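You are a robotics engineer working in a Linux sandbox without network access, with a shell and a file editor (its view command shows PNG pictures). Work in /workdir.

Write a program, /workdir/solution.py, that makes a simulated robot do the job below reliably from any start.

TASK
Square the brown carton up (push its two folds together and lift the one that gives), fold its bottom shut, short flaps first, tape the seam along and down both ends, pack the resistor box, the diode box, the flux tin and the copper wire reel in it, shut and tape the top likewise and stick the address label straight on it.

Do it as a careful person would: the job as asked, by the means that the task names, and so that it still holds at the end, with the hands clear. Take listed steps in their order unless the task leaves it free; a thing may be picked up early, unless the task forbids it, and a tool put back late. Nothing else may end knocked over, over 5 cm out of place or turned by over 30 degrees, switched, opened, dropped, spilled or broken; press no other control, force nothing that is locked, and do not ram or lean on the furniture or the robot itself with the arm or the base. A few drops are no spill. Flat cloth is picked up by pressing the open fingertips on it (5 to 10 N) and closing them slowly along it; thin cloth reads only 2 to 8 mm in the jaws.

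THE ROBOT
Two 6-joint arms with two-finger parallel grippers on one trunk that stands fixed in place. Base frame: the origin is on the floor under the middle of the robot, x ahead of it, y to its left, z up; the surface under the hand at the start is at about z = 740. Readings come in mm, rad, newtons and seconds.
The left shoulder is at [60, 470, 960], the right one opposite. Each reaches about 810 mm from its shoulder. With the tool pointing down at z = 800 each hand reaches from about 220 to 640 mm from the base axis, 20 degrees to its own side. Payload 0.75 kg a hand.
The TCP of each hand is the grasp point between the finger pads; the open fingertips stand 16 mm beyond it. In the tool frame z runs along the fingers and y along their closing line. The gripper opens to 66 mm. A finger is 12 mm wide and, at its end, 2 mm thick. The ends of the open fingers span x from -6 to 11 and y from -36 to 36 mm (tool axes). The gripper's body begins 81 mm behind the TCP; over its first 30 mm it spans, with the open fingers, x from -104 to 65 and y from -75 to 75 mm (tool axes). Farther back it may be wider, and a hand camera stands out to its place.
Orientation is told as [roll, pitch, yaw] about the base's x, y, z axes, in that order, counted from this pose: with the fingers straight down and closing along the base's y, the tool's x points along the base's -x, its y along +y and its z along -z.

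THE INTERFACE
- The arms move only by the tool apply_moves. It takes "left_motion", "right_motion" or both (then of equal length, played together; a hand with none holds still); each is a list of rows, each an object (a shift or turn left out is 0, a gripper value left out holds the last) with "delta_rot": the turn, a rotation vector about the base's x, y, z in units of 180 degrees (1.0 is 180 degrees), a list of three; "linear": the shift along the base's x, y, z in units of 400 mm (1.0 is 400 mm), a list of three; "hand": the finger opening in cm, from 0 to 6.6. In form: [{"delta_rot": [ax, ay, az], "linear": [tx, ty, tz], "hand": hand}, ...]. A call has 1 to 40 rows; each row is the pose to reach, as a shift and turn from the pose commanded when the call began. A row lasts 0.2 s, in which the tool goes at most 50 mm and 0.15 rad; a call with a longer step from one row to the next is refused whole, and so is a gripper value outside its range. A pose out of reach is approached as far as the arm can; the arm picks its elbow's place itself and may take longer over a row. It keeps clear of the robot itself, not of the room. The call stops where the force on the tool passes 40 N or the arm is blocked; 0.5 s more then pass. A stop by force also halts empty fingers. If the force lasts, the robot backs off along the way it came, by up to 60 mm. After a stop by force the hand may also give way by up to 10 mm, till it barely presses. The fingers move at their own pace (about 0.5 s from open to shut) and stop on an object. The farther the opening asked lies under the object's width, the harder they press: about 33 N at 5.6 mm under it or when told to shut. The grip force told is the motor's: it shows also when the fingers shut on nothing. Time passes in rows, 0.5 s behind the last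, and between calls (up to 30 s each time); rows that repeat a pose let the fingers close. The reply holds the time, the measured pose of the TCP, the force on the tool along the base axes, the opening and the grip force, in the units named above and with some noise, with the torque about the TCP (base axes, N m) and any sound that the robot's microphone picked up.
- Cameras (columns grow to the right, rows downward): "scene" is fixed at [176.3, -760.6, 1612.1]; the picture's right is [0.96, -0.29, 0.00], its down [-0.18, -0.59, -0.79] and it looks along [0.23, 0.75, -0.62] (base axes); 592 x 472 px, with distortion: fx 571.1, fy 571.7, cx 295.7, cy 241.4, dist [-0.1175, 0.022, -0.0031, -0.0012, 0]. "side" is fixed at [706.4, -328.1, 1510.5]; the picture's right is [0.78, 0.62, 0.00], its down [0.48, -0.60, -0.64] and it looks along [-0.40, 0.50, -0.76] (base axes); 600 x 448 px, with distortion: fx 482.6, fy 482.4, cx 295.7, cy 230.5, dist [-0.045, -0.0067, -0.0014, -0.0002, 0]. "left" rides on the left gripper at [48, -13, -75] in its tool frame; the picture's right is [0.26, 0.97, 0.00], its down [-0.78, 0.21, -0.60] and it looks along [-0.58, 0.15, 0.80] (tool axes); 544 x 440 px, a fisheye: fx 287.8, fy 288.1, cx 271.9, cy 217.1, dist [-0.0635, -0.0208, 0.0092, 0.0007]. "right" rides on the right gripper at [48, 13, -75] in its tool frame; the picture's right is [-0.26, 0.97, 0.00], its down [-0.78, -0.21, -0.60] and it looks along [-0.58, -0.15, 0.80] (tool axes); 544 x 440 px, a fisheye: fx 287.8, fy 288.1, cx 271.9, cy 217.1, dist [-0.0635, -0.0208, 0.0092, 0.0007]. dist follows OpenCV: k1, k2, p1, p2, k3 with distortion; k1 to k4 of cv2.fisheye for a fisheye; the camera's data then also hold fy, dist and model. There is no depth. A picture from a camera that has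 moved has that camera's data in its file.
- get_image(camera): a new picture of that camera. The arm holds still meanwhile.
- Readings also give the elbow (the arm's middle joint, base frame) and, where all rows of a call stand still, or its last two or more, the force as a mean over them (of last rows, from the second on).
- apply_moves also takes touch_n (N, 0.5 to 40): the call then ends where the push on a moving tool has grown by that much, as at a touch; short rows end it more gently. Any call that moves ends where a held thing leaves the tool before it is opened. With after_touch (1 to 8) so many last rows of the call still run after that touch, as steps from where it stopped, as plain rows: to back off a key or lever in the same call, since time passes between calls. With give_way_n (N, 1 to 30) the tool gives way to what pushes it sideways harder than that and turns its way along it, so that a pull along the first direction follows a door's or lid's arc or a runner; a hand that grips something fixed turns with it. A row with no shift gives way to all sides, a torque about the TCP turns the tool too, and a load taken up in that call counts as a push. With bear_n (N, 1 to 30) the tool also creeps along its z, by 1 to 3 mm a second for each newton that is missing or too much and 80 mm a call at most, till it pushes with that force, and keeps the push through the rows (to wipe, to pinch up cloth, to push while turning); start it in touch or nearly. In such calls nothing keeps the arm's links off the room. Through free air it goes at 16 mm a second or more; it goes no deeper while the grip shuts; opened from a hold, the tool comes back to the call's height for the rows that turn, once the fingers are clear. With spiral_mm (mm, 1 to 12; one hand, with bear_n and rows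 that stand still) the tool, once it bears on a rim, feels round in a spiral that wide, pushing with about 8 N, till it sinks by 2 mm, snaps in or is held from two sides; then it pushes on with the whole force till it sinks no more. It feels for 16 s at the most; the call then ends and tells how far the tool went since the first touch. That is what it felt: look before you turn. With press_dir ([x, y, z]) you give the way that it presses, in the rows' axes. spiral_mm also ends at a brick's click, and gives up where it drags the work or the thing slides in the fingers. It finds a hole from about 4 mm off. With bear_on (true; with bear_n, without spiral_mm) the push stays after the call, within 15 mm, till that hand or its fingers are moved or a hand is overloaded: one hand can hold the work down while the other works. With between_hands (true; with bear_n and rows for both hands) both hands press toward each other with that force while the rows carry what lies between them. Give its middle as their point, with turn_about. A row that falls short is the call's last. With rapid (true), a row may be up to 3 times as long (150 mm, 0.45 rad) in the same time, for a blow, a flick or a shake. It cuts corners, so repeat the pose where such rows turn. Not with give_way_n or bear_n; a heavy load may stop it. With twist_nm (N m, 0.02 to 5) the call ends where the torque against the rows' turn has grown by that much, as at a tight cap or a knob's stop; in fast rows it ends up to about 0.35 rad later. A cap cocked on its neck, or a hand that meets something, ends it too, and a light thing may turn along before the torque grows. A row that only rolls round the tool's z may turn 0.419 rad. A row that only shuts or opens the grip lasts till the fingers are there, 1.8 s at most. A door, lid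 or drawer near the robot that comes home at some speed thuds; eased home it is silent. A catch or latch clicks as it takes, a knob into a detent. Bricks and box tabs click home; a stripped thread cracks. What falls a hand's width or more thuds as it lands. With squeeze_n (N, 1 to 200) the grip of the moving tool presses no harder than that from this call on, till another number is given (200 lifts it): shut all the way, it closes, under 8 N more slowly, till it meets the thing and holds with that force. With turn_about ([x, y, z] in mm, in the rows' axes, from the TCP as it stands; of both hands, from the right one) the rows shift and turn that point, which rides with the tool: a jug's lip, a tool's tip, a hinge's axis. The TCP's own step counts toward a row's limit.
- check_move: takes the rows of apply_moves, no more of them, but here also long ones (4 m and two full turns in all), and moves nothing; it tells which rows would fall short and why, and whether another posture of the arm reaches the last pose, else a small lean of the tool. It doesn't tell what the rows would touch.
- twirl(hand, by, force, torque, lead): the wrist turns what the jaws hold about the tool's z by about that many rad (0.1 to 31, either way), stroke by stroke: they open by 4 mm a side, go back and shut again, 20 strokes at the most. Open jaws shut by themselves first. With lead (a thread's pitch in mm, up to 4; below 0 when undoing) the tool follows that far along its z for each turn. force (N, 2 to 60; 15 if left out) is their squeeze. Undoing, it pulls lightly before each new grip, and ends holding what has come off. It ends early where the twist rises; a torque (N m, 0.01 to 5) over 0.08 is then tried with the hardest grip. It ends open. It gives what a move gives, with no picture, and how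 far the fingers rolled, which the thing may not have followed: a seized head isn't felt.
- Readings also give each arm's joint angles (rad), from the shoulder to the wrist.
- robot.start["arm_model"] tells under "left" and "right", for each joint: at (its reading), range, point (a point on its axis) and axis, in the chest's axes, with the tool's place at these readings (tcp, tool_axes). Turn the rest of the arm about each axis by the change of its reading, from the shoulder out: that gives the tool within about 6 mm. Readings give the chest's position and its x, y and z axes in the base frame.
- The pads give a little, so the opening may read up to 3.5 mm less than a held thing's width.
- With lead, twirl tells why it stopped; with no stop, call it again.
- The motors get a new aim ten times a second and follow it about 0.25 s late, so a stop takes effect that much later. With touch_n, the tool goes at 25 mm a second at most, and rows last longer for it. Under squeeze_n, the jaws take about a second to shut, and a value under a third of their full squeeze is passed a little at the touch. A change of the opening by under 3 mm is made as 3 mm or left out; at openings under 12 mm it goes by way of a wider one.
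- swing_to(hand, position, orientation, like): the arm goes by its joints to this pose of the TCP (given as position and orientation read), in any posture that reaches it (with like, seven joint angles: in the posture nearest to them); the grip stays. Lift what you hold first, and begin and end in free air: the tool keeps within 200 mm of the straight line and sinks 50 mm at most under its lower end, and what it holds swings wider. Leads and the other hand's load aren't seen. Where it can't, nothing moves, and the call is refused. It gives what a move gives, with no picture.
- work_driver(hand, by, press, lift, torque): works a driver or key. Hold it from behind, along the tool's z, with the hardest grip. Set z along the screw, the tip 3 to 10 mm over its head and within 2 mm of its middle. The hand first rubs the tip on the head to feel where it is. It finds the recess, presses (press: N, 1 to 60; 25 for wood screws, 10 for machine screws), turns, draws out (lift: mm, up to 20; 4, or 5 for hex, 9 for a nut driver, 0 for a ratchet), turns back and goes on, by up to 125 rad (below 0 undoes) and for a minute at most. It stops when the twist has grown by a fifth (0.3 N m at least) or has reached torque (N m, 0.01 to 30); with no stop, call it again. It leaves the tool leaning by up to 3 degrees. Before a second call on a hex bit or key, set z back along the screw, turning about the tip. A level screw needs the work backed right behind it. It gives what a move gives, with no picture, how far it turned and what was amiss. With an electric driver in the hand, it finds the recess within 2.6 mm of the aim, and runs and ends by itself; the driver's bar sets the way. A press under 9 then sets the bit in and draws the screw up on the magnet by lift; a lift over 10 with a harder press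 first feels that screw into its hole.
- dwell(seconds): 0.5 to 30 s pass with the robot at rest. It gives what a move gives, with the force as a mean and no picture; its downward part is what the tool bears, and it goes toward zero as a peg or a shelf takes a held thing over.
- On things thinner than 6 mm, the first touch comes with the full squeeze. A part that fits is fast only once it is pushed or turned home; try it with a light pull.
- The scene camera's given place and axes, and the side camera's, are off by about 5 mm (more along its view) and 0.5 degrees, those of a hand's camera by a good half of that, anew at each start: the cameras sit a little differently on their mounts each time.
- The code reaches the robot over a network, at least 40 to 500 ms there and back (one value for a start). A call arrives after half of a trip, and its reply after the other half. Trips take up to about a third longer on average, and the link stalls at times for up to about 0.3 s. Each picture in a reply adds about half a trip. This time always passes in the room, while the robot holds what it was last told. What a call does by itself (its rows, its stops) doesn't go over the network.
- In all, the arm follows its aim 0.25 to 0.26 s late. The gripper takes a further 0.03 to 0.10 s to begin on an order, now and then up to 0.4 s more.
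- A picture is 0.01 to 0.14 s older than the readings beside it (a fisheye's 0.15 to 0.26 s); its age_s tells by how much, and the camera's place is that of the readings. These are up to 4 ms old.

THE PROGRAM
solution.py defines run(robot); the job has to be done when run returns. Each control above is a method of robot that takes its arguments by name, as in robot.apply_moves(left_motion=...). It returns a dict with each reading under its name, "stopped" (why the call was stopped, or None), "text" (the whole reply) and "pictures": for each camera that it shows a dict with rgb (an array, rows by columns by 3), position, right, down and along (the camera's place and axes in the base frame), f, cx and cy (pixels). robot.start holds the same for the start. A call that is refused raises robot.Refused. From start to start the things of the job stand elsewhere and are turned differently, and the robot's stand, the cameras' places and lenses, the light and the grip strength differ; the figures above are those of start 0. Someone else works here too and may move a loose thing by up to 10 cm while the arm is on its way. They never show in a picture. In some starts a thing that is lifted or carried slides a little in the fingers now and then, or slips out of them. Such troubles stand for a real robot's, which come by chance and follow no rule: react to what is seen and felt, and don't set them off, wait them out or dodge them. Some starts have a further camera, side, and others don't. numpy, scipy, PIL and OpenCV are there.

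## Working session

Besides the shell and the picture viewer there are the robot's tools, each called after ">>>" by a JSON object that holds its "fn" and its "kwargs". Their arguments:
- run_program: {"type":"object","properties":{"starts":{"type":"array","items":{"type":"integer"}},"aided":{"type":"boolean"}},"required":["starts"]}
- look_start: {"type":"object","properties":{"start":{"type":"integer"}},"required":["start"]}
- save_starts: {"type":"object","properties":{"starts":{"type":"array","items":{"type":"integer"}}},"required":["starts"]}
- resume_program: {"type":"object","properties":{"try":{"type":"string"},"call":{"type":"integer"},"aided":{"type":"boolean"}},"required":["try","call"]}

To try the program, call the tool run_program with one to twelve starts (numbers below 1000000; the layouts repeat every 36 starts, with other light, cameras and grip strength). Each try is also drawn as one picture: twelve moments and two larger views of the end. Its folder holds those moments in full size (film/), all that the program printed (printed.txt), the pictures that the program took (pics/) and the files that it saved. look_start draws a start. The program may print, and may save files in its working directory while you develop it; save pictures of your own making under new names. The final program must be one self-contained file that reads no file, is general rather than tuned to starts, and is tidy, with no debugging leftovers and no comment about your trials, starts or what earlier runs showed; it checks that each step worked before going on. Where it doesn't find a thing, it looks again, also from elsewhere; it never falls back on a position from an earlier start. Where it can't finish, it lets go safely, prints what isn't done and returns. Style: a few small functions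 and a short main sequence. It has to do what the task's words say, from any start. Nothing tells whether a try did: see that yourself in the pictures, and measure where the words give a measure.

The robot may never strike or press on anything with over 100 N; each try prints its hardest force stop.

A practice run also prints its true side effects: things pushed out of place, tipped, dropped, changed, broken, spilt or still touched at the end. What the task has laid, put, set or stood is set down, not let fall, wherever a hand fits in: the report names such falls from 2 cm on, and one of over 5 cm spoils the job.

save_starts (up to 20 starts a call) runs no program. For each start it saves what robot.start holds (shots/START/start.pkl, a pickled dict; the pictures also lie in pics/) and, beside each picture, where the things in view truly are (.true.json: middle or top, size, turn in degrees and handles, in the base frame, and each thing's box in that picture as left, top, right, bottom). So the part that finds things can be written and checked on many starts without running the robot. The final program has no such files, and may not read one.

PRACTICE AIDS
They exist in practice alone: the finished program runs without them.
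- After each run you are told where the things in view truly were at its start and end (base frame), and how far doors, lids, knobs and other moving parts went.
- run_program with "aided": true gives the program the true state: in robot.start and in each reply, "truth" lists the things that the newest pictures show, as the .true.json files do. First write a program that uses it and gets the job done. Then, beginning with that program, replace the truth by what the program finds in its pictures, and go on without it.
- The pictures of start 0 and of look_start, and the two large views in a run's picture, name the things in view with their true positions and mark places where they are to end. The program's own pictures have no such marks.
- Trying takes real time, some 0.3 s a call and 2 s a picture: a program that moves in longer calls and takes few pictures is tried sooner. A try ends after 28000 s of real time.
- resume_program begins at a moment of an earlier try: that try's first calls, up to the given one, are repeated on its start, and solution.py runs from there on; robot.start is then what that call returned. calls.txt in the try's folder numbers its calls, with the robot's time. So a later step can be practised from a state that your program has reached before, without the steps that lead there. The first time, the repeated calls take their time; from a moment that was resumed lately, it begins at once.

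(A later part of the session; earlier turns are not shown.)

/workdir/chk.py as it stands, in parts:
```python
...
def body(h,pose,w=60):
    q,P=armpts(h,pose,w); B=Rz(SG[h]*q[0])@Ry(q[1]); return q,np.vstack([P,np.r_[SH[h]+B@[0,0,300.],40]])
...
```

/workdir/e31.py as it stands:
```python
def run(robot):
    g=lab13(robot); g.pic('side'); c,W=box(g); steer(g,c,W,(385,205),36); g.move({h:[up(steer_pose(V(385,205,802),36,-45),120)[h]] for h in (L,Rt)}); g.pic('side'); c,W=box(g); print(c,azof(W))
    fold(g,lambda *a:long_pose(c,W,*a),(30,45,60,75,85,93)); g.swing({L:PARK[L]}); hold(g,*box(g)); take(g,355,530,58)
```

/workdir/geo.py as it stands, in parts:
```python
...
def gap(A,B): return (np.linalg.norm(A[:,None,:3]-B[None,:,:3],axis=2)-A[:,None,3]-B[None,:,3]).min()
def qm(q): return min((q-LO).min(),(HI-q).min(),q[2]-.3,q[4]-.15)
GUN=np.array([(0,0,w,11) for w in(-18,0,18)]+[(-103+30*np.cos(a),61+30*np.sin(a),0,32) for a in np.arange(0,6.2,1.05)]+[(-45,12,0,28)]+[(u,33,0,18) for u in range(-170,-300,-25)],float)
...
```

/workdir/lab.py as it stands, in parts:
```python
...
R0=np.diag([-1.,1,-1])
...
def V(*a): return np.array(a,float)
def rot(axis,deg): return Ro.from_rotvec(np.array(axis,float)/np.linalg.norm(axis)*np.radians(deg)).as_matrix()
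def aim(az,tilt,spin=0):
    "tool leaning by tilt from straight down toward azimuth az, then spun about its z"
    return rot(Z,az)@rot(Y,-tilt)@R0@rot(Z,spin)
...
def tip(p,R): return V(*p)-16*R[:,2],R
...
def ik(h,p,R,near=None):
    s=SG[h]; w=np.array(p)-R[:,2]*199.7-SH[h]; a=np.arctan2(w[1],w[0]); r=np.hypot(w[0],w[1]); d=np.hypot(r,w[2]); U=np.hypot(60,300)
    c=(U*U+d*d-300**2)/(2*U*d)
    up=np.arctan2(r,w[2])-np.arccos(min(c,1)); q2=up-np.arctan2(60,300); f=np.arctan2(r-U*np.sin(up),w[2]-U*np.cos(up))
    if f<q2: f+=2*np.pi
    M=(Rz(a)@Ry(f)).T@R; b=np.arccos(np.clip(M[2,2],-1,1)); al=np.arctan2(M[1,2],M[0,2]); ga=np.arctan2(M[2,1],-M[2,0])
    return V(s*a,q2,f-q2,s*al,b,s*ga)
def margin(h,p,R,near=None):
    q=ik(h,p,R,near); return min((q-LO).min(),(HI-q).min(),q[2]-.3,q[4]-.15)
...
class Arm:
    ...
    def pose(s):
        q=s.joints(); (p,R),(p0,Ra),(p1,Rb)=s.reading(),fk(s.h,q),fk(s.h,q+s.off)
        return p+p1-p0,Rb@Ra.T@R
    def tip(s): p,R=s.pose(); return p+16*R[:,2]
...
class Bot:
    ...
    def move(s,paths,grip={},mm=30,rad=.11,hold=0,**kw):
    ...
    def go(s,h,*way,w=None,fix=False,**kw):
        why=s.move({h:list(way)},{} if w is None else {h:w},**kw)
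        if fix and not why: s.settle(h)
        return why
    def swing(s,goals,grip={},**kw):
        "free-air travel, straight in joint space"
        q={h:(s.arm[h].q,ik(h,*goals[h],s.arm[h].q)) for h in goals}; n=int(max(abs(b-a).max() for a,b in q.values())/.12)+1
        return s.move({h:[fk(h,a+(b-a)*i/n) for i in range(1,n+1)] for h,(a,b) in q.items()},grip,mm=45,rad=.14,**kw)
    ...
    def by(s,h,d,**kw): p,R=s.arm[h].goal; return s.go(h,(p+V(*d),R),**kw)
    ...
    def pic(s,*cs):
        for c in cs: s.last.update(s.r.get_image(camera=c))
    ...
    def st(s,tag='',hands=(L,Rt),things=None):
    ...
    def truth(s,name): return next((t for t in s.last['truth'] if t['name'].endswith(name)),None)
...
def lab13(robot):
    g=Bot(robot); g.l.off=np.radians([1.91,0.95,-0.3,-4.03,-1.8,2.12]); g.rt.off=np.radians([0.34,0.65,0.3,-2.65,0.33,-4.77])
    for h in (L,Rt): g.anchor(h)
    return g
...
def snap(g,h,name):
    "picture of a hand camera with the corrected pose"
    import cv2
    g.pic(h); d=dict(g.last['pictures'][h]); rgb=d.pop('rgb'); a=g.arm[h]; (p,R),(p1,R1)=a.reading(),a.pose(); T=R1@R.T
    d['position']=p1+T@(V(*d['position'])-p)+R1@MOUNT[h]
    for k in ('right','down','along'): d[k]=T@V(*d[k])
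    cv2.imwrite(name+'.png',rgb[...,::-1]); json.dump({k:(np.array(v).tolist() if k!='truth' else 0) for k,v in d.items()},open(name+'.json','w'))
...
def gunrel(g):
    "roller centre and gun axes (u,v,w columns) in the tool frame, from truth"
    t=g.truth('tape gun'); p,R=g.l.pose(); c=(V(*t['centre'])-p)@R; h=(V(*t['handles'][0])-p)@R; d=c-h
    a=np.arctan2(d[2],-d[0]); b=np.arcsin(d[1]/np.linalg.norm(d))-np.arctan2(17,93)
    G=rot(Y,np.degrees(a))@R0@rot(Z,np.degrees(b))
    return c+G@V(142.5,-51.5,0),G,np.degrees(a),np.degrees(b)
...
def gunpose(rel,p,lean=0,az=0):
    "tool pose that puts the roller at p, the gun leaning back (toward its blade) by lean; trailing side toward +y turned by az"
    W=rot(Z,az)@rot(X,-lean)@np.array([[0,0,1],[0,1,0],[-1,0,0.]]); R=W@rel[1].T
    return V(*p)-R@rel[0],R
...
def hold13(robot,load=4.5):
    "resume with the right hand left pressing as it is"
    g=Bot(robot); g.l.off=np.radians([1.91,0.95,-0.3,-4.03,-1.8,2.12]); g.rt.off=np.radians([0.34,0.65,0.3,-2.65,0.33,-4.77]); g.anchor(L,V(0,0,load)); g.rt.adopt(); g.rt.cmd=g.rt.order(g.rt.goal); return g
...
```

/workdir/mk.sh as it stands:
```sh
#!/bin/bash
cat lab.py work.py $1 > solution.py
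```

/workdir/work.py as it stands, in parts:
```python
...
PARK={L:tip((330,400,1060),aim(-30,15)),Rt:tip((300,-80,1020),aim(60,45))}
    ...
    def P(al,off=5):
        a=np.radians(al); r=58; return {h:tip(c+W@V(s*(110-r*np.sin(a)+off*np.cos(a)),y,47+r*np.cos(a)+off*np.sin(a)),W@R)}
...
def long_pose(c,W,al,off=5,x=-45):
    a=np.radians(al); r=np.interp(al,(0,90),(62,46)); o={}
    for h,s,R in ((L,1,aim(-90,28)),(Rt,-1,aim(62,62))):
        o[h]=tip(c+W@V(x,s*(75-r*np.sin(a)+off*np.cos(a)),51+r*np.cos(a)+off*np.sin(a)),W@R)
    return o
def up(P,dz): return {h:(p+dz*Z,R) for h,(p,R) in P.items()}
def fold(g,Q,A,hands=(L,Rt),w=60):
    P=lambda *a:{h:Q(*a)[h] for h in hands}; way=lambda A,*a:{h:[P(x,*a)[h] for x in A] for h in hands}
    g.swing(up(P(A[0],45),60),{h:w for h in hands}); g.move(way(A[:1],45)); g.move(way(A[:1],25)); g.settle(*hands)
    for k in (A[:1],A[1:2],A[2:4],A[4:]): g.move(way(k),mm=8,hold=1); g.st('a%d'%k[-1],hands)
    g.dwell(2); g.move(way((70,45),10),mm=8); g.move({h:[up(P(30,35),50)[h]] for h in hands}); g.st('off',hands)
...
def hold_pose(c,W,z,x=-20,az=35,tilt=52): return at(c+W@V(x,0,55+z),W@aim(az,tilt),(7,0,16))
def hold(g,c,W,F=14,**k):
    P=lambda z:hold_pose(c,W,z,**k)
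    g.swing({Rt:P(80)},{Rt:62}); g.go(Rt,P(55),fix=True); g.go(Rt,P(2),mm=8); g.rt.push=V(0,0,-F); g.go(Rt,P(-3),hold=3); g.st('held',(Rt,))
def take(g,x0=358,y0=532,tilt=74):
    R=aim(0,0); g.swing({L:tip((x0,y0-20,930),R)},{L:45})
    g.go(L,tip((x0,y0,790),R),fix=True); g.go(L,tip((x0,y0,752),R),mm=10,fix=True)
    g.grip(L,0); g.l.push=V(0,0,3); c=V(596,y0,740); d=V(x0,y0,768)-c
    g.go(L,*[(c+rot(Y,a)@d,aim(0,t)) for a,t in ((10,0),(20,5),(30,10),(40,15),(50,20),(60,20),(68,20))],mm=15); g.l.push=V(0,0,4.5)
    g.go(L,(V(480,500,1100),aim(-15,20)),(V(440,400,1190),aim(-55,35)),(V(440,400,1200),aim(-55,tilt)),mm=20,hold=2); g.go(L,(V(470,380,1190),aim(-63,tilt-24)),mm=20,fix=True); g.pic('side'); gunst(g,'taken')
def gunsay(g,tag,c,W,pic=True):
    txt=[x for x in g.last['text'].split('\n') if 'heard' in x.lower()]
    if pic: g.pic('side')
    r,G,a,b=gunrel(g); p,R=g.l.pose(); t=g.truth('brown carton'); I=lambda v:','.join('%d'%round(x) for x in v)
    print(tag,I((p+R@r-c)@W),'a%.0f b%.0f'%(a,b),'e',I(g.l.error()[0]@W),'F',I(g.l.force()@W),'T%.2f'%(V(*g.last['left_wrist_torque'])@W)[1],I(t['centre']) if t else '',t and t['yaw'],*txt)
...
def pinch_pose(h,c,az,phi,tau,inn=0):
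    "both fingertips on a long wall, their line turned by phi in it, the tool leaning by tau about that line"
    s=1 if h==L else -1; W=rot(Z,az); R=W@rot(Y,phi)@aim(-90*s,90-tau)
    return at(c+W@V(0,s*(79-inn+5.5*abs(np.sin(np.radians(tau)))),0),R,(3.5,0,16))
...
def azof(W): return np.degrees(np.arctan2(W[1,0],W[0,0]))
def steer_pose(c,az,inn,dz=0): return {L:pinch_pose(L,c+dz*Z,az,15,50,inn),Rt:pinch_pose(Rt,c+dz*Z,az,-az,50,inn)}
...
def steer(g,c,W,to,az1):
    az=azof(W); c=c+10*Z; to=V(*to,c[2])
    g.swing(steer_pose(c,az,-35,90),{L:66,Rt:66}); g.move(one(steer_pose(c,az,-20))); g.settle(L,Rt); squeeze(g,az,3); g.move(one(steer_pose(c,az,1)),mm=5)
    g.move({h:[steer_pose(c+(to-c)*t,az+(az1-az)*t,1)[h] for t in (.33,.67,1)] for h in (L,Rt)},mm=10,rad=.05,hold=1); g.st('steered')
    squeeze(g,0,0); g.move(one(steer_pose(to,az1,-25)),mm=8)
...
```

>>> {"fn": "resume_program", "kwargs": {"try": "074_start13", "call": 454, "aided": true}}

```text
start 13: the program crashed; ended at 754 s after 5 calls; force stops 0; side effects: none; picture: runs/075_start13/film.png
truly, at the start (base frame, mm): resistor box middle [296.0, 14.0, 755.0], turned 74.0 degrees; brown carton inside top [395.0, 345.0, 818.0], turned -90.0 degrees; diode box middle [450.0, 29.0, 754.0], turned 63.0 degrees; flux tin middle [406.0, -80.0, 753.0], turned -90.0 degrees; copper wire reel middle [320.0, -96.0, 756.0], turned -90.0 degrees; address label middle [545.0, -25.0, 815.0], turned -90.0 degrees; brown carton left bottom flap middle [355.0, 380.0, 748.0], turned to 0.0 degrees (shut 90.0, open 0.0); brown carton front bottom flap middle [351.0, 345.0, 742.0], turned to 0.0 degrees (shut 90.0, open 0.0); brown carton left wall middle [440.0, 380.0, 748.0], turned to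 2.0 degrees (shut 90.0, open 0.0); brown carton back bottom flap middle [351.0, 195.0, 751.0], turned to 0.0 degrees (shut 90.0, open 0.0); brown carton right bottom flap middle [355.0, 160.0, 744.0], turned to -0.0 degrees (shut 90.0, open 0.0); red tape gun middle [443.0, 550.0, 769.0], turned 0.0 degrees; brown carton left top flap middle [525.0, 380.0, 748.0], turned to 0.0 degrees (shut 90.0, open 0.0); black banana plug middle [329.0, -191.0, 746.0], turned 90.0 degrees; brown carton front top flap middle [529.0, 345.0, 742.0], turned to 0.0 degrees (shut 90.0, open 0.0); brown carton back wall middle [440.0, 195.0, 751.0], turned to 178.0 degrees (shut 90.0, open 0.0)
truly, at the end (base frame, mm): brown carton middle [413.0, 197.0, 792.0], turned -157.0 degrees; resistor box middle [363.0, 229.0, 762.0], turned 112.0 degrees; brown carton inside top [383.0, 268.0, 748.0], turned -157.0 degrees; diode box middle [418.0, 244.0, 760.0], turned 114.0 degrees; flux tin middle [336.0, 292.0, 759.0], turned 56.0 degrees; copper wire reel middle [384.0, 315.0, 762.0], turned 65.0 degrees; address label middle [545.0, -25.0, 815.0], turned -90.0 degrees; brown carton back top flap middle [357.0, 315.0, 873.0], turned to 38.1 degrees (shut 90.0, open 0.0); brown carton front top flap middle [402.0, 223.0, 869.0], turned to 47.8 degrees (shut 90.0, open 0.0); black banana plug middle [329.0, -191.0, 746.0], turned 90.0 degrees; brown carton right top flap middle [312.0, 240.0, 835.0], turned to 96.3 degrees (shut 90.0, open 0.0); brown carton back wall middle [348.0, 337.0, 792.0], turned to 92.3 degrees (shut 90.0, open 0.0); brown carton left top flap middle [449.0, 294.0, 835.0], turned to 95.8 degrees (shut 90.0, open 0.0); green banana plug middle [298.0, -224.0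, 746.0], turned 90.0 degrees; blue banana plug middle [391.0, -188.0, 746.0], turned 90.0 degrees; red banana plug middle [360.0, -226.0, 746.0], turned 90.0 degrees
truly, parts that move: brown carton left bottom flap turns from 90 (shut) to 0 (open) degrees: 0 at the start, 0 to 89.9 on the way, 89.8 at the end; brown carton front bottom flap turns from 90 (shut) to 0 (open) degrees: 0 at the start, 0 to 90.2 on the way, 90 at the end; brown carton left wall turns from 90 (shut) to 0 (open) degrees: 2 at the start, 2 to 87.7 on the way, 87.7 at the end; brown carton back bottom flap turns from 90 (shut) to 0 (open) degrees: 0 at the start, 0 to 90 on the way, 90 at the end; brown carton right bottom flap turns from 90 (shut) to 0 (open) degrees: -0 at the start, -0 to 90 on the way, 89.7 at the end; brown carton left top flap turns from 90 (shut) to 0 (open) degrees: 0 at the start, 0 to 166.1 on the way, 95.8 at the end; brown carton front top flap turns from 90 (shut) to 0 (open) degrees: 0 at the start, -49.1 to 88.4 on the way, 47.8 at the end; brown carton back wall turns from 90 (shut) to 0 (open) degrees: 178 at the start, 92.3 to 178 on the way, 92.3 at the end
Traceback (most recent call last):
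  File "solution.py", line 367, in run
    g=lab13(robot); g.pic('side'); c,W=box(g); steer(g,c,W,(385,205),36); g.move({h:[up(steer_pose(V(385,205,802),36,-45),120)[h]] for h in (L,Rt)}); g.pic('side'); c,W=box(g); print(c,azof(W))
                                       ~~~^^^
  File "solution.py", line 211, in box
    c,A=frame(g); u=A[:,1]*np.sign(A[:,1]@V(1,.5,0)); a=np.degrees(np.arctan2(u[1],u[0])); W=rot(Z,a); t=g.truth('brown carton')
        ~~~~~^^^
  File "solution.py", line 172, in frame
    l,r=seen['brown carton left wall'],seen['brown carton right wall']; u=V(*l['centre'])-V(*r['centre']); u/=np.linalg.norm(u); a=-V(*l['axis'])
        ~~~~^^^^^^^^^^^^^^^^^^^^^^^^^^
KeyError: 'brown carton left wall'
```

```bash
cd /workdir && cat >> work.py <<'E'
def box3(g,side=1):
    t=g.truth('brown carton'); W=rot(Z,(t['yaw']+90)%180-90); return V(*t['centre'])+W@V(-side*3,77*side,0),W
E
sed -i 's/box(g)/box3(g)/g' e31.py && ./mk.sh e31.py
```

```text
(no output)
```

>>> {"fn": "resume_program", "kwargs": {"try": "074_start13", "call": 454, "aided": true}}

```text
start 13: the program crashed; ended at 799 s after 34 calls; force stops 0; side effects: none; picture: runs/076_start13/film.png
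truly, at the start (base frame, mm): resistor box middle [296.0, 14.0, 755.0], turned 74.0 degrees; brown carton inside top [395.0, 345.0, 818.0], turned -90.0 degrees; diode box middle [450.0, 29.0, 754.0], turned 63.0 degrees; flux tin middle [406.0, -80.0, 753.0], turned -90.0 degrees; copper wire reel middle [320.0, -96.0, 756.0], turned -90.0 degrees; address label middle [545.0, -25.0, 815.0], turned -90.0 degrees; brown carton left bottom flap middle [355.0, 380.0, 748.0], turned to 0.0 degrees (shut 90.0, open 0.0); brown carton front bottom flap middle [351.0, 345.0, 742.0], turned to 0.0 degrees (shut 90.0, open 0.0); brown carton left wall middle [440.0, 380.0, 748.0], turned to 2.0 degrees (shut 90.0, open 0.0); brown carton back bottom flap middle [351.0, 195.0, 751.0], turned to 0.0 degrees (shut 90.0, open 0.0); brown carton right bottom flap middle [355.0, 160.0, 744.0], turned to -0.0 degrees (shut 90.0, open 0.0); red tape gun middle [443.0, 550.0, 769.0], turned 0.0 degrees; brown carton left top flap middle [525.0, 380.0, 748.0], turned to 0.0 degrees (shut 90.0, open 0.0); black banana plug middle [329.0, -191.0, 746.0], turned 90.0 degrees; brown carton front top flap middle [529.0, 345.0, 742.0], turned to 0.0 degrees (shut 90.0, open 0.0); brown carton back wall middle [440.0, 195.0, 751.0], turned to 178.0 degrees (shut 90.0, open 0.0)
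truly, at the end (base frame, mm): brown carton middle [439.0, 182.0, 792.0], turned -146.0 degrees; resistor box middle [384.0, 203.0, 762.0], turned 123.0 degrees; diode box middle [435.0, 229.0, 760.0], turned 126.0 degrees; copper wire reel middle [387.0, 291.0, 762.0], turned 76.0 degrees; address label middle [545.0, -25.0, 815.0], turned -90.0 degrees; brown carton back top flap middle [363.0, 284.0, 870.0], turned to 44.1 degrees (shut 90.0, open 0.0); brown carton front top flap middle [423.0, 206.0, 868.0], turned to 49.6 degrees (shut 90.0, open 0.0); brown carton right top flap middle [331.0, 204.0, 835.0], turned to 95.9 degrees (shut 90.0, open 0.0); brown carton left top flap middle [456.0, 284.0, 835.0], turned to 95.7 degrees (shut 90.0, open 0.0); brown carton right wall middle [301.0, 181.0, 792.0], turned to 87.7 degrees (shut 90.0, open 0.0); brown carton back wall middle [348.0, 306.0, 792.0], turned to 92.3 degrees (shut 90.0, open 0.0); brown carton left wall middle [486.0, 306.0, 792.0], turned to 87.7 degrees (shut 90.0, open 0.0); brown carton left bottom flap middle [455.0, 284.0, 745.0], turned to 89.7 degrees (shut 90.0, open 0.0); label feeder middle [571.0, -25.0, 777.0], turned -90.0 degrees; red tape gun middle [428.0, 547.0, 769.0], turned 0.0 degrees; carton leaflet middle [769.0, 270.0, 873.0], turned -90.0 degrees
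truly, parts that move: brown carton left bottom flap turns from 90 (shut) to 0 (open) degrees: 0 at the start, 0 to 89.7 on the way, 89.7 at the end; brown carton front bottom flap turns from 90 (shut) to 0 (open) degrees: 0 at the start, 0 to 0 on the way, 0 at the end; brown carton left wall turns from 90 (shut) to 0 (open) degrees: 2 at the start, 2 to 87.7 on the way, 87.7 at the end; brown carton back bottom flap turns from 90 (shut) to 0 (open) degrees: 0 at the start, 0 to 0 on the way, 0 at the end; brown carton right bottom flap turns from 90 (shut) to 0 (open) degrees: -0 at the start, -0 to -0 on the way, -0 at the end; brown carton left top flap turns from 90 (shut) to 0 (open) degrees: 0 at the start, 0 to 95.8 on the way, 95.7 at the end; brown carton front top flap turns from 90 (shut) to 0 (open) degrees: 0 at the start, 0 to 87.6 on the way, 49.6 at the end; brown carton back wall turns from 90 (shut) to 0 (open) degrees: 178 at the start, 92.3 to 178 on the way, 92.3 at the end
r as the arm can: row 4 (row 4: joint 2 at its end (1 is at the shoulder); short by 9.0 mm and 0.017 rad)
steered t771 |l 343,319,804 e0,0,0 F2,0,-2 w66 |r 417,172,807 e0,1,5 F7,9,-3 w66 | [carton 425,187,792 y-152.0 t90] bt38 ft47 lb89 lt95 lw87@486,306,792 rt96 rw87@288,201,792
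[393.46 244.16 792.  ] 34.00000000000001
a30 t782 |l 328,259,894 e-1,3,0 F-3,2,0 w60 |r 385,177,894 e0,-1,1 F-6,-8,1 w60 | [carton 439,182,792 y-146.0 t90] bt37 ft47 lb89 lt95 lw87@486,306,792 rt95 rw87@301,181,792
a45 t784 |l 333,250,885 e0,2,-1 F-4,3,1 w60 |r 381,185,885 e-3,1,-1 F-6,-10,3 w60 | [carton 439,182,792 y-146.0 t90] bt40 ft56 lb89 lt95 lw87@486,306,792 rt95 rw87@301,181,792
a75 t785 |l 342,239,863 e-2,4,-3 F1,0,7 w60 |r 376,196,866 e-3,-1,-6 F-3,-8,5 w60 | [carton 439,182,792 y-146.0 t90] bt67 ft76 lb89 lt95 lw87@486,306,792 rt95 rw87@301,181,792
a93 t787 |l 342,239,849 e-2,4,-4 F3,-4,8 w60 |r 374,197,854 e-2,-2,-8 F-5,-8,6 w60 | [carton 439,182,792 y-146.0 t90] bt84 ft87 lb89 lt95 lw87@486,306,792 rt95 rw87@301,181,792
off t793 |l 314,282,957 e-1,1,2 F0,-1,-4 w60 |r 401,154,956 e-2,1,3 F2,3,-2 w60 | [carton 439,182,792 y-146.0 t90] bt44 ft49 lb89 lt95 lw87@486,306,792 rt95 rw87@301,181,792
TEXT right hand out of reach, approached as far as the arm can: row 1 (row 1: joint 2 at its end (1 is at the shoulder); short by 13.0 mm and 0.0 rad)
STOP right hand out of reach, approached as far as the arm can: row 1 (row 1: joint 2 at its end (1 is at the shoulder); short by 13.0 mm and 0.0 rad)
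Traceback (most recent call last):
  File "solution.py", line 370, in run
    fold(g,lambda *a:long_pose(c,W,*a),(30,45,60,75,85,93)); g.swing({L:PARK[L]}); hold(g,*box3(g)); take(g,355,530,58)
                                                                                   ~~~~^^^^^^^^^^^^
  File "solution.py", line 265, in hold
    g.swing({Rt:P(80)},{Rt:62}); g.go(Rt,P(55),fix=True); g.go(Rt,P(2),mm=8); g.rt.push=V(0,0,-F); g.go(Rt,P(-3),hold=3); g.st('held',(Rt,))
                                 ~~~~^^^^^^^^^^^^^^^^^^^
  File "solution.py", line 99, in go
    why=s.move({h:list(way)},{} if w is None else {h:w},**kw)
  File "solution.py", line 89, in move
    if s.stops>3: raise RuntimeError('stops')
                  ^^^^^^^^^^^^^^^^^^^^^^^^^^^
RuntimeError: stops
```

```bash
cd /workdir && cat >> work.py <<'E'
def shove(g,c,W,d,az1=None):
    az=azof(W); c=c+10*Z; az1=az if az1 is None else az1; P=lambda c,az,inn,dz=0:pinch_pose(L,c+dz*Z,az,0,50,inn)
    g.swing({L:P(c,az,-35,90)},{L:66}); g.go(L,P(c,az,-20),fix=True); g.go(L,P(c,az,0),mm=6); to=c-d*rot(Z,(az+az1)/2)@Y
    g.go(L,P(to,az1,0),mm=8,hold=1); g.st('shoved',(L,)); g.go(L,P(to,az1,-25),mm=10); return to-10*Z,rot(Z,az1)
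E
cat > e31.py <<'E'
def run(robot):
    g=lab13(robot); g.pic('side'); c,W=box3(g); shove(g,c,W,72,15); g.by(L,(0,20,120)); g.pic('side'); c,W=box3(g); print(c,azof(W)); to=V(c[0],195,802)
    steer(g,c,W,to[:2],36); g.move({h:[up(steer_pose(to,36,-45),120)[h]] for h in (L,Rt)}); g.pic('side'); c,W=box3(g); print(c,azof(W))
    fold(g,lambda *a:long_pose(c,W,*a),(30,45,60,75,85,93)); g.swing({L:PARK[L]}); hold(g,*box3(g)); take(g,355,530,58)
E
./mk.sh e31.py;  cat > /tmp/t.py <<'E'
exec(open('lab.py').read()); exec(open('work.py').read())
for y in (180,195,210,225):
  c=V(395,y,792); W=rot(Z,36)
  print(y,[round(margin(Rt,*hold_pose(c,W,-3,az=a,tilt=t)),2) for a in (20,30) for t in (45,52,60)],[round(margin(Rt,*hold_pose(c+W@V(0,-35,0),W,-3,x=15,az=a,tilt=t)),2) for a in (45,60) for t in (52,60)],[round(margin(h,*P),2) for h,P in steer_pose(c+10*Z,36,1).items()])
E
python /tmp/t.py
```

```text
180 [np.float64(0.27), np.float64(0.15), np.float64(0.0), np.float64(0.28), np.float64(0.11), np.float64(-0.1)] [np.float64(0.18), np.float64(0.22), np.float64(-0.05), np.float64(0.06)] [np.float64(0.41), np.float64(0.17)]
195 [np.float64(0.2), np.float64(0.21), np.float64(0.03), np.float64(0.21), np.float64(0.17), np.float64(-0.08)] [np.float64(0.1), np.float64(0.16), np.float64(-0.12), np.float64(-0.07)] [np.float64(0.43), np.float64(0.12)]
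210 [np.float64(0.09), np.float64(0.19), np.float64(0.06), np.float64(0.11), np.float64(0.2), np.float64(-0.03)] [np.float64(-0.03), np.float64(0.09), np.float64(-0.12), np.float64(-0.16)] [np.float64(0.46), np.float64(0.05)]
225 [np.float64(-0.1), np.float64(0.1), np.float64(0.12), np.float64(-0.1), np.float64(0.12), np.float64(0.03)] [np.float64(-0.12), np.float64(-0.01), np.float64(-0.12), np.float64(-0.16)] [np.float64(0.48), np.float64(-0.05)]
```

```bash
cd /workdir && cat > /tmp/t.py <<'E'
exec(open('lab.py').read()); exec(open('work.py').read())
for y in (180,200):
  c=V(390,y,792); W=rot(Z,36)
  for a,t,x,dy in ((25,45,-20,0),(25,52,-20,0),(35,48,15,-35),(45,50,15,-35),(60,55,15,-35),(45,45,0,-45),(60,50,0,-45)):
    P=hold_pose(c+W@V(0,dy,0),W,-3,x=x,az=a,tilt=t); print(y,a,t,x,dy,ik(Rt,*P),round(margin(Rt,*P),2))
E
python /tmp/t.py; cat chk.py; cat geo.py | head -40
```

```text
180 25 45 -20 0 [ 1.13  0.94  0.93 -0.09  0.49  0.13] 0.29
180 25 52 -20 0 [ 1.13  0.89  1.09 -0.2   0.26  0.23] 0.11
180 35 48 15 -35 [ 1.    1.    0.83  0.37  0.52 -0.49] 0.22
180 45 50 15 -35 [ 0.95  1.04  0.78  0.64  0.61 -0.86] 0.18
180 60 55 15 -35 [ 0.88  1.17  0.55  0.89  0.86 -1.21] 0.05
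180 45 45 0 -45 [ 0.95  0.99  0.83  0.54  0.67 -0.78] 0.23
180 60 50 0 -45 [ 0.88  1.09  0.68  0.8   0.86 -1.17] 0.14
200 25 45 -20 0 [ 1.14  1.03  0.74 -0.1   0.58  0.14] 0.19
200 25 52 -20 0 [ 1.14  0.97  0.94 -0.19  0.33  0.23] 0.18
200 35 48 15 -35 [ 1.02  1.11  0.61  0.29  0.61 -0.39] 0.11
200 45 50 15 -35 [ 0.97  1.16  0.54  0.54  0.7  -0.73] 0.06
200 60 55 15 -35 [ 0.9   1.35  0.2   0.77  0.96 -1.02] -0.13
200 45 45 0 -45 [ 0.97  1.09  0.62  0.46  0.75 -0.67] 0.13
200 60 50 0 -45 [ 0.9   1.24  0.37  0.71  0.96 -1.02] -0.02
from geo import *
exec(open('work.py').read())
def body(h,pose,w=60):
    q,P=armpts(h,pose,w); B=Rz(SG[h]*q[0])@Ry(q[1]); return q,np.vstack([P,np.r_[SH[h]+B@[0,0,300.],40]])
def chk(name,h,poses,w=60):
    o=[body(h,p,w) for p in poses]; m=[qm(q) for q,_ in o]; k=int(np.argmin(m)); r=[room(P[np.r_[0:15,17:19,21:31,34:36]]) for _,P in o]
    print('%-10s %s margin %.2f at %d q'%(name,h[0],m[k],k),o[k][0],'room %.0f at %d'%(min(r),np.argmin(r)),'jump %.2f'%max([0]+[abs(a[0]-b[0]).max() for a,b in zip(o,o[1:])]))
def swingp(h,a,b): qa,qb=ik(h,*a),ik(h,*b); return [fk(h,qa+(qb-qa)*t) for t in np.linspace(0,1,12)]
if __name__=='__main__':
    to,az=(375,190),27
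    for beta in (15,30,45):
        pre,way,end=stand_path(V(360,345,817),0,to,az,beta); chk('stand%d'%beta,L,pre+way+[end]); chk('sw',L,swingp(L,tip((300,250,1060),aim(-10,30,-90)),(pre[0][0]+50*Z,pre[0][1])))
    for zc in (866,795):
        c,W=V(*to,zc),rot(Z,az)
        for h in (L,Rt):
            chk('short',h,[up(short_pose(c,W,0,35),50)[h]]+[short_pose(c,W,a)[h] for a in (0,30,60,95)]); chk('long',h,[up(long_pose(c,W,0,35),50)[h]]+[long_pose(c,W,a)[h] for a in (0,30,60,90)])
        chk('crease',L,[crease_pose(c,W,s,3,z) for s in (1,-1) for z in (100,-27)]); chk('hold',Rt,[hold_pose(c,W,z) for z in (80,0)])
        print('gap',[round(gap(body(L,f(c,W,90)[L])[1],body(Rt,f(c,W,90)[Rt])[1])) for f in (short_pose,long_pose)])
from lab import *
def handpts(h,w):
    s=-1 if h==L else 1
    P=[(-8,y,-91,22) for y in(-60,-30,0,30,60)]+[(-25,y,-91,16) for y in(-62,62)]+[(12,y,-91,16) for y in(-62,62)]+[(55,13*s,-85,18),(30,13*s,-95,15),(-95,0,-118,32),(-55,0,-118,18),(0,0,-130,35),(0,0,-165,35)]
    for k in(-1,1): P+=[(3,k*(w/2+2),12,5),(3,k*(w/2+5),-5,9),(0,k*(w/2+9),-28,15),(0,k*(w/2+11),-55,24)]
    return np.array(P,float)
def armpts(h,pose,w):
    q=ik(h,*pose); a,o,p,R=chain(h,q); H=handpts(h,w); P=np.c_[p+H[:,:3]@R.T,H[:,3]]
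    seg=lambda a,b,r,n:np.c_[a+np.linspace(0,1,n)[:,None]*(b-a),np.full(n,r)]
    return q,np.vstack([P,seg(o[2],o[3],40,8),seg(o[0],o[2],50,5)[1:]])
def gap(A,B): return (np.linalg.norm(A[:,None,:3]-B[None,:,:3],axis=2)-A[:,None,3]-B[None,:,3]).min()
def qm(q): return min((q-LO).min(),(HI-q).min(),q[2]-.3,q[4]-.15)
GUN=np.array([(0,0,w,11) for w in(-18,0,18)]+[(-103+30*np.cos(a),61+30*np.sin(a),0,32) for a in np.arange(0,6.2,1.05)]+[(-45,12,0,28)]+[(u,33,0,18) for u in range(-170,-300,-25)],float)
def gun(p,psi,lean,rel,Lg):
    "roller at p, travelling toward azimuth psi"
    v=-V(np.cos(np.radians(psi)),np.sin(np.radians(psi)),0); G=np.array([-Z,v,np.cross(-Z,v)]).T@rot(Z,-lean)
    R=G@R0.T@rot(Y,-rel); return (p+G@V(-Lg,33,0),R),np.c_[p+GUN[:,:3]@G.T,GUN[:,3]]
def room(P):
    top=np.where(P[:,0]-P[:,3]<150,833,740); card=(670+np.maximum(P[:,2]-740,0)*.4-P[:,0]-P[:,3])
    return min((640-P[:,1]-P[:,3]).min(),(P[:,2]-P[:,3]-top).min(),card.min())
if __name__=='__main__':
  res=[]
  for cx,cy in ((340,180),(340,220),(380,180),(380,220)):
   for ax in (15,30,45,60,75):
    for back in (0,1):
     for rel in (0,25,45,65,90,115,135,160):
      psi=ax+180*back; d=V(np.cos(np.radians(psi)),np.sin(np.radians(psi)),0); m=9; rm=1e9; ends=[]
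      for top in (921,850):
        c=V(cx,cy,top); E=[]
        for s,z,l in ((-135,-50,25),(-114,11,20),(-60,11,15),(0,11,0),(114,11,-35),(125,-50,-48)):
            pose,Gp=gun(c+s*d+z*Z,psi,l,rel,205); q,A=armpts(L,pose,22); m=min(m,qm(q)); P=np.vstack([A[:-3],Gp]); rm=min(rm,room(P)); E.append(np.vstack([A,Gp]))
        ends.append((c,np.vstack(E[:3]),np.vstack(E[-2:])))
      if m<.1 or rm<15: continue
      best=[]
      for k in (1,2):
        b=(-99,)
        for az in (60,75,90,105):
          for tilt in (35,45,55,62):
            for s in (-20,10):
              t=1e9
```

```bash
cd /workdir && cat > e31.py <<'E'
def run(robot):
    g=lab13(robot); g.pic('side'); c,W=box3(g); shove(g,c,W,82,5); g.by(L,(0,20,120)); g.pic('side'); c,W=box3(g); print(c,azof(W)); to=V(c[0],183,802)
    steer(g,c,W,to[:2],36); g.move({h:[up(steer_pose(to,36,-45),120)[h]] for h in (L,Rt)}); g.pic('side'); c,W=box3(g); print(c,azof(W))
    fold(g,lambda *a:long_pose(c,W,*a),(30,45,60,75,85,93)); g.swing({L:PARK[L]}); hold(g,*box3(g),az=25,tilt=45); take(g,355,530,58)
E
./mk.sh e31.py
```

```text
(no output)
```

>>> {"fn": "resume_program", "kwargs": {"try": "074_start13", "call": 454, "aided": true}}

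```text
start 13: the program ran to its end; ended at 840 s after 54 calls; force stops 0; side effects: pc carton back top is still touched; pc carton front top is still touched; pc gun is still touched; picture: runs/077_start13/film.png
truly, at the start (base frame, mm): resistor box middle [296.0, 14.0, 755.0], turned 74.0 degrees; brown carton inside top [395.0, 345.0, 818.0], turned -90.0 degrees; diode box middle [450.0, 29.0, 754.0], turned 63.0 degrees; flux tin middle [406.0, -80.0, 753.0], turned -90.0 degrees; copper wire reel middle [320.0, -96.0, 756.0], turned -90.0 degrees; address label middle [545.0, -25.0, 815.0], turned -90.0 degrees; brown carton left bottom flap middle [355.0, 380.0, 748.0], turned to 0.0 degrees (shut 90.0, open 0.0); brown carton front bottom flap middle [351.0, 345.0, 742.0], turned to 0.0 degrees (shut 90.0, open 0.0); brown carton left wall middle [440.0, 380.0, 748.0], turned to 2.0 degrees (shut 90.0, open 0.0); brown carton back bottom flap middle [351.0, 195.0, 751.0], turned to 0.0 degrees (shut 90.0, open 0.0); brown carton right bottom flap middle [355.0, 160.0, 744.0], turned to -0.0 degrees (shut 90.0, open 0.0); red tape gun middle [443.0, 550.0, 769.0], turned 0.0 degrees; brown carton left top flap middle [525.0, 380.0, 748.0], turned to 0.0 degrees (shut 90.0, open 0.0); black banana plug middle [329.0, -191.0, 746.0], turned 90.0 degrees; brown carton front top flap middle [529.0, 345.0, 742.0], turned to 0.0 degrees (shut 90.0, open 0.0); brown carton back wall middle [440.0, 195.0, 751.0], turned to 178.0 degrees (shut 90.0, open 0.0)
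truly, at the end (base frame, mm): brown carton middle [455.0, 129.0, 792.0], turned -144.0 degrees; resistor box middle [399.0, 148.0, 762.0], turned 125.0 degrees; brown carton inside top [410.0, 191.0, 748.0], turned -144.0 degrees; diode box middle [451.0, 175.0, 760.0], turned 128.0 degrees; address label middle [545.0, -25.0, 815.0], turned -90.0 degrees; brown carton back top flap middle [383.0, 219.0, 843.0], turned to 90.5 degrees (shut 90.0, open 0.0); brown carton right top flap middle [347.0, 147.0, 835.0], turned to 95.6 degrees (shut 90.0, open 0.0); brown carton front top flap middle [433.0, 160.0, 843.0], turned to 90.5 degrees (shut 90.0, open 0.0); brown carton back wall middle [361.0, 250.0, 792.0], turned to 92.3 degrees (shut 90.0, open 0.0); brown carton left top flap middle [468.0, 231.0, 836.0], turned to 95.2 degrees (shut 90.0, open 0.0); brown carton right wall middle [317.0, 124.0, 792.0], turned to 87.7 degrees (shut 90.0, open 0.0); red tape gun middle [484.0, 376.0, 1100.0], turned -49.0 degrees; brown carton left wall middle [498.0, 255.0, 792.0], turned to 87.7 degrees (shut 90.0, open 0.0); label feeder middle [571.0, -25.0, 777.0], turned -90.0 degrees; blue banana plug middle [391.0, -188.0, 746.0], turned 90.0 degrees; black banana plug middle [329.0, -191.0, 746.0], turned 90.0 degrees
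truly, parts that move: brown carton left bottom flap turns from 90 (shut) to 0 (open) degrees: 0 at the start, 0 to 89.7 on the way, 89.7 at the end; brown carton front bottom flap turns from 90 (shut) to 0 (open) degrees: 0 at the start, 0 to 0 on the way, 0 at the end; brown carton left wall turns from 90 (shut) to 0 (open) degrees: 2 at the start, 2 to 87.7 on the way, 87.7 at the end; brown carton back bottom flap turns from 90 (shut) to 0 (open) degrees: 0 at the start, 0 to 0 on the way, 0 at the end; brown carton right bottom flap turns from 90 (shut) to 0 (open) degrees: -0 at the start, -0 to 89.7 on the way, 89.7 at the end; brown carton left top flap turns from 90 (shut) to 0 (open) degrees: 0 at the start, 0 to 95.8 on the way, 95.2 at the end; brown carton front top flap turns from 90 (shut) to 0 (open) degrees: 0 at the start, 0 to 90.5 on the way, 90.5 at the end; brown carton back wall turns from 90 (shut) to 0 (open) degrees: 178 at the start, 92.3 to 178 on the way, 92.3 at the end
shoved t763 |l 392,269,803 e1,-1,2 F-5,3,2 w66 | [carton 413,115,792 y-174.0 t90] bt38 ft47 lb89 lt95 lw87@514,202,792 rt96 rw87@291,179,792
[401.97 190.26 792.  ] 6.000000000000001
steered t777 |l 354,247,803 e2,0,1 F2,2,-4 w66 |r 451,117,806 e-3,1,-2 F-5,-10,2 w66 | [carton 455,130,792 y-144.0 t90] bt37 ft47 lb89 lt95 lw87@499,256,792 rb89 rt95 rw87@317,125,792
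[407.31 190.53 792.  ] 36.0
a30 t791 |l 342,205,895 e-1,0,0 F-4,4,1 w60 |r 402,121,892 e-1,1,3 F-6,-6,2 w60 | [carton 455,130,792 y-144.0 t90] bt37 ft47 lb89 lt95 lw87@499,256,792 rt95 rw87@317,125,792
a45 t793 |l 348,197,885 e-1,0,0 F-5,3,1 w60 |r 398,128,883 e-3,3,2 F-5,-9,3 w60 | [carton 455,130,792 y-144.0 t90] bt39 ft56 lb89 lt95 lw87@499,256,792 rt95 rw87@317,125,792
a75 t794 |l 357,186,863 e-3,2,-3 F-4,2,5 w60 |r 393,139,866 e-4,1,-5 F-1,-4,4 w60 | [carton 455,130,792 y-144.0 t90] bt66 ft76 lb89 lt95 lw87@499,256,792 rt95 rw87@317,125,792
a93 t796 |l 359,183,851 e-4,4,-6 F2,-3,7 w60 |r 391,141,854 e-3,-1,-8 F-2,-4,5 w60 | [carton 455,130,792 y-144.0 t90] bt82 ft87 lb89 lt95 lw87@499,256,792 rt95 rw87@317,125,792
off t802 |l 327,225,958 e-1,2,2 F0,0,-4 w60 |r 415,100,960 e1,2,0 F-2,-1,-3 w60 | [carton 455,130,792 y-144.0 t90] bt42 ft49 lb89 lt95 lw87@499,256,792 rt95 rw87@317,125,792
held t816 |r 387,183,849 e7,0,0 F4,7,19 w63 | [carton 455,129,792 y-144.0 t90] bt90 ft90 lb89 lt95 lw87@499,255,792 rt95 rw87@317,125,792
taken t840 roller 442,349,957 rel 117,-39,202 a122 b1 e -1,0,0 F -6,-1,-9 T -6,3,1 w21.8 f22
```

```bash
cd /workdir && cat > /tmp/t.py <<'E'
from chk import *
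G=rot(Y,122)@R0; rel=(V(117,-39,202),G)
for c in (V(407,191,792),V(385,185,792),V(385,190,866)):
  W=rot(Z,36); top=c+55*Z
  S=[]
  for x,z,l in ((-114,11,-20),(-135,15,-40),(-125,-5,-56),(-125,-45,-56),(-150,-45,-40),(-170,40,-35)):
    p,R=gunpose(rel,top+W@V(x,0,z),l,36-90); q,A=body(L,(p,R),22); S.append(np.vstack([A,np.c_[p+R@rel[0]+GUN[:,:3]@(R@G).T,GUN[:,3]]]))
    print('   ',x,z,l,q,round(qm(q),2),(p-199.7*R[:,2]).round())
  S=np.vstack(S)
  for a,t,x,dy in ((35,48,15,-35),(35,48,20,-50),(35,48,40,-50),(45,48,20,-50),(45,50,0,-50),(60,55,15,-35)):
    P=hold_pose(c+W@V(0,dy,0),W,-3,x=x,az=a,tilt=t); q,A=body(Rt,P,40); print(c,a,t,x,dy,round(qm(q),2),round(gap(A,S)))
E
cp /tmp/t.py t5.py; python t5.py
```

```text
    -114 11 -20 [ 1.24 -0.09  1.71 -0.51  1.09  0.34] 0.94 [ 166.  157. 1250.]
    -135 15 -40 [ 1.61  0.16  1.59 -0.88  1.38  0.63] 0.82 [  46.   69. 1196.]
    -125 -5 -56 [ 1.73  0.4   1.56 -1.06  1.51  0.75] 0.69 [ -13.   26. 1099.]
    -125 -45 -56 [ 1.73  0.46  1.61 -1.07  1.46  0.85] 0.74 [ -13.   26. 1059.]
    -150 -45 -40 [ 1.64  0.24  1.68 -0.91  1.29  0.78] 0.91 [  34.   60. 1136.]
    -170 40 -35 [ 1.62  0.15  1.45 -0.8   1.44  0.56] 0.76 [  42.   66. 1239.]
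[407. 191. 792.] 35 48 15 -35 0.09 -24
[407. 191. 792.] 35 48 20 -50 0.1 -10
[407. 191. 792.] 35 48 40 -50 -0.1 -1
[407. 191. 792.] 45 48 20 -50 -0.04 3
[407. 191. 792.] 45 50 0 -50 0.18 3
[407. 191. 792.] 60 55 15 -35 -0.13 20
    -114 11 -20 [ 1.31 -0.1   1.72 -0.54  1.13  0.41] 0.98 [ 144.  151. 1250.]
    -135 15 -40 [ 1.66  0.18  1.56 -0.87  1.42  0.65] 0.78 [  24.   63. 1196.]
    -125 -5 -56 [ 1.78  0.43  1.51 -1.04  1.56  0.76] 0.64 [ -35.   20. 1099.]
    -125 -45 -56 [ 1.78  0.49  1.56 -1.05  1.5   0.85] 0.7 [ -35.   20. 1059.]
    -150 -45 -40 [ 1.69  0.26  1.65 -0.9   1.34  0.81] 0.86 [  12.   54. 1136.]
    -170 40 -35 [ 1.67  0.18  1.41 -0.8   1.48  0.59] 0.71 [  20.   60. 1239.]
[385. 185. 792.] 35 48 15 -35 0.21 -24
[385. 185. 792.] 35 48 20 -50 0.21 -10
[385. 185. 792.] 35 48 40 -50 0.09 1
[385. 185. 792.] 45 48 20 -50 0.15 3
[385. 185. 792.] 45 50 0 -50 0.27 3
[385. 185. 792.] 60 55 15 -35 0.04 18
    -114 11 -20 [ 1.31 -0.09  1.47 -0.49  1.34  0.27] 0.86 [ 144.  156. 1324.]
    -135 15 -40 [ 1.66  0.15  1.35 -0.86  1.58  0.47] 0.62 [  24.   68. 1270.]
    -125 -5 -56 [ 1.78  0.35  1.38 -1.05  1.66  0.58] 0.54 [ -35.   25. 1173.]
    -125 -45 -56 [ 1.78  0.38  1.47 -1.04  1.6   0.68] 0.6 [ -35.   25. 1133.]
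    -150 -45 -40 [ 1.69  0.19  1.49 -0.87  1.48  0.63] 0.72 [  12.   59. 1210.]
    -170 40 -35 [ 1.67  0.19  1.15 -0.8   1.66  0.41] 0.54 [  20.   65. 1313.]
[385. 190. 866.] 35 48 15 -35 0.25 -24
[385. 190. 866.] 35 48 20 -50 0.26 -10
[385. 190. 866.] 35 48 40 -50 -0.1 0
[385. 190. 866.] 45 48 20 -50 0.17 3
[385. 190. 866.] 45 50 0 -50 0.34 3
[385. 190. 866.] 60 55 15 -35 -0.1 19
```

```bash
cd /workdir && cat > t5.py <<'E'
from chk import *
G=rot(Y,122)@R0; rel=(V(117,-39,202),G)
for c in (V(407,191,792),V(385,185,792),V(385,190,866)):
  W=rot(Z,36); top=c+55*Z
  def S(K):
   o=[]
   for x,z,l in K:
    p,R=gunpose(rel,top+W@V(x,0,z),l,36-90); q,A=body(L,(p,R),22); o.append(np.vstack([A,np.c_[p+R@rel[0]+GUN[:,:3]@(R@G).T,GUN[:,3]]]))
   return np.vstack(o)
  S1=S(((-114,11,-20),(-135,15,-40),(-125,-5,-56),(-125,-45,-56),(-150,-45,-40),(-170,40,-35))); S2=S([(x,11,np.interp(x,(-114,40),(-20,10))) for x in range(-114,41,22)])
  for a,t,x,dy,sp in ((45,48,0,-62,0),(55,48,0,-62,0),(55,48,-20,-62,0),(65,50,-20,-62,0),(65,50,-40,-62,0),(45,48,0,-62,-40),(45,48,0,-62,40),(45,48,0,-62,90),(45,48,0,-62,-90)):
    P=tip(top+W@V(x,dy,0),W@aim(a,t,sp)); q,A=body(Rt,P,0); print(c,a,t,x,dy,sp,round(qm(q),2),round(gap(A,S1)),round(gap(A,S2)))
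  for x in (45,35,25):
    print([round(gap(body(Rt,hold_pose(c,W,0,x=hx,az=25,tilt=45),62)[1],S([(x,11,l)]))) for hx in (-20,-40) for l in (5,17)])
E
python t5.py
```

```text
[407. 191. 792.] 45 48 0 -62 0 0.2 16 16
[407. 191. 792.] 55 48 0 -62 0 0.1 31 29
[407. 191. 792.] 55 48 -20 -62 0 0.22 31 28
[407. 191. 792.] 65 50 -20 -62 0 0.1 42 33
[407. 191. 792.] 65 50 -40 -62 0 0.22 37 33
[407. 191. 792.] 45 48 0 -62 -40 0.2 -8 -8
[407. 191. 792.] 45 48 0 -62 40 0.2 17 15
[407. 191. 792.] 45 48 0 -62 90 0.2 24 24
[407. 191. 792.] 45 48 0 -62 -90 0.2 2 8
[37, 37, 56, 56]
[27, 27, 46, 46]
[18, 18, 37, 37]
[385. 185. 792.] 45 48 0 -62 0 0.29 16 16
[385. 185. 792.] 55 48 0 -62 0 0.22 31 29
[385. 185. 792.] 55 48 -20 -62 0 0.31 31 28
[385. 185. 792.] 65 50 -20 -62 0 0.22 42 33
[385. 185. 792.] 65 50 -40 -62 0 0.31 37 33
[385. 185. 792.] 45 48 0 -62 -40 0.29 -8 -8
[385. 185. 792.] 45 48 0 -62 40 0.29 17 15
[385. 185. 792.] 45 48 0 -62 90 0.29 24 24
[385. 185. 792.] 45 48 0 -62 -90 0.29 2 8
[37, 37, 56, 56]
[27, 27, 46, 46]
[18, 18, 37, 37]
[385. 190. 866.] 45 48 0 -62 0 0.36 16 16
[385. 190. 866.] 55 48 0 -62 0 0.27 31 29
[385. 190. 866.] 55 48 -20 -62 0 0.38 31 28
[385. 190. 866.] 65 50 -20 -62 0 0.28 42 33
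[385. 190. 866.] 65 50 -40 -62 0 0.39 37 33
[385. 190. 866.] 45 48 0 -62 -40 0.36 -8 -8
[385. 190. 866.] 45 48 0 -62 40 0.36 17 15
[385. 190. 866.] 45 48 0 -62 90 0.36 24 24
[385. 190. 866.] 45 48 0 -62 -90 0.36 2 8
[37, 37, 56, 56]
[27, 27, 46, 46]
[18, 18, 37, 37]
```

```bash
cd /workdir && cat >> work.py <<'E'
def tape2(g,c,W,pic=False):
    az=azof(W); rel=gunrel(g); top=c+55*Z; g.told|={'heard: '+', '.join(['rip']*k) for k in range(1,9)}
    def say(t):
        txt=[x for x in g.last['text'].split('\n') if 'heard' in x.lower()]; p,R=g.l.pose(); I=lambda v:','.join('%d'%round(x) for x in v)
        if pic: gunsay(g,t,top,W)
        else: print(t,I((p+R@rel[0]-top)@W),'T%.2f'%(V(*g.last['left_wrist_torque'])@W)[1],*txt)
    P=lambda x,z,lean:gunpose(rel,top+W@V(x,0,z),lean,az-90); g.l.where=rel[0]
    g.go(L,P(140,40,8),P(142,-45,17),mm=20,fix=True); g.pic('side'); rel=gunrel(g); say('pre')
    g.go(L,P(85,-45,17),mm=5,hold=2); say('on'); g.go(L,P(85,0,17),mm=4,hold=1); say('up')
    for f in (30,60,90):
        s,k=np.sin(np.radians(f)),np.cos(np.radians(f)); g.l.load=V(0,0,-9*s); g.go(L,P(112-27*k,11*s,17),mm=4,hold=2); say('c%d'%f)
    g.go(L,P(35,11,10),mm=5,hold=1); say('laid')
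    g.rt.push=V(0,0,0); g.by(Rt,(0,0,25)); H=lambda z:tip(top+W@V(-20,-60,z),W@aim(55,48)); g.go(Rt,H(25),w=20,fix=True); g.go(Rt,H(2),mm=6); g.rt.push=V(0,0,-16); g.go(Rt,H(-3),hold=3); g.st('side',(Rt,))
    g.go(L,P(-40,11,-5),mm=5); say('mid'); g.go(L,P(-112,11,-18),mm=5,hold=1); say('end')
    g.l.load=V(0,0,0); g.go(L,P(-122,16,-30),P(-138,8,-56),mm=5,hold=1); say('round'); g.go(L,P(-138,-3,-56),fix=True); g.pic('side'); rel=gunrel(g); say('near')
    g.go(L,P(-100,-3,-56),mm=4,hold=2); say('on'); g.go(L,P(-100,-48,-56),mm=4,hold=2); say('down')
    g.go(L,P(-105,-48,-38),mm=4,rad=.04,hold=2); say('cut'); g.go(L,P(-150,-45,-38),mm=5,hold=1); say('off'); g.go(L,P(-165,45,-35),mm=8,hold=1); say('up')
E
cat > e32.py <<'E'
def run(robot):
    g=hold13(robot); g.pic('side'); c,W=box3(g); tape2(g,c,W,True); snap(g,Rt,'right1')
    g.rt.push=V(0,0,0); g.by(Rt,(0,-30,60)); g.swing({Rt:PARK[Rt]}); g.go(L,(V(400,400,1200),aim(-63,35))); g.pic('side','scene','right')
E
./mk.sh e32.py; tail -1 runs/077_start13/calls.txt
```

```text
508 839.9 s get_image
```

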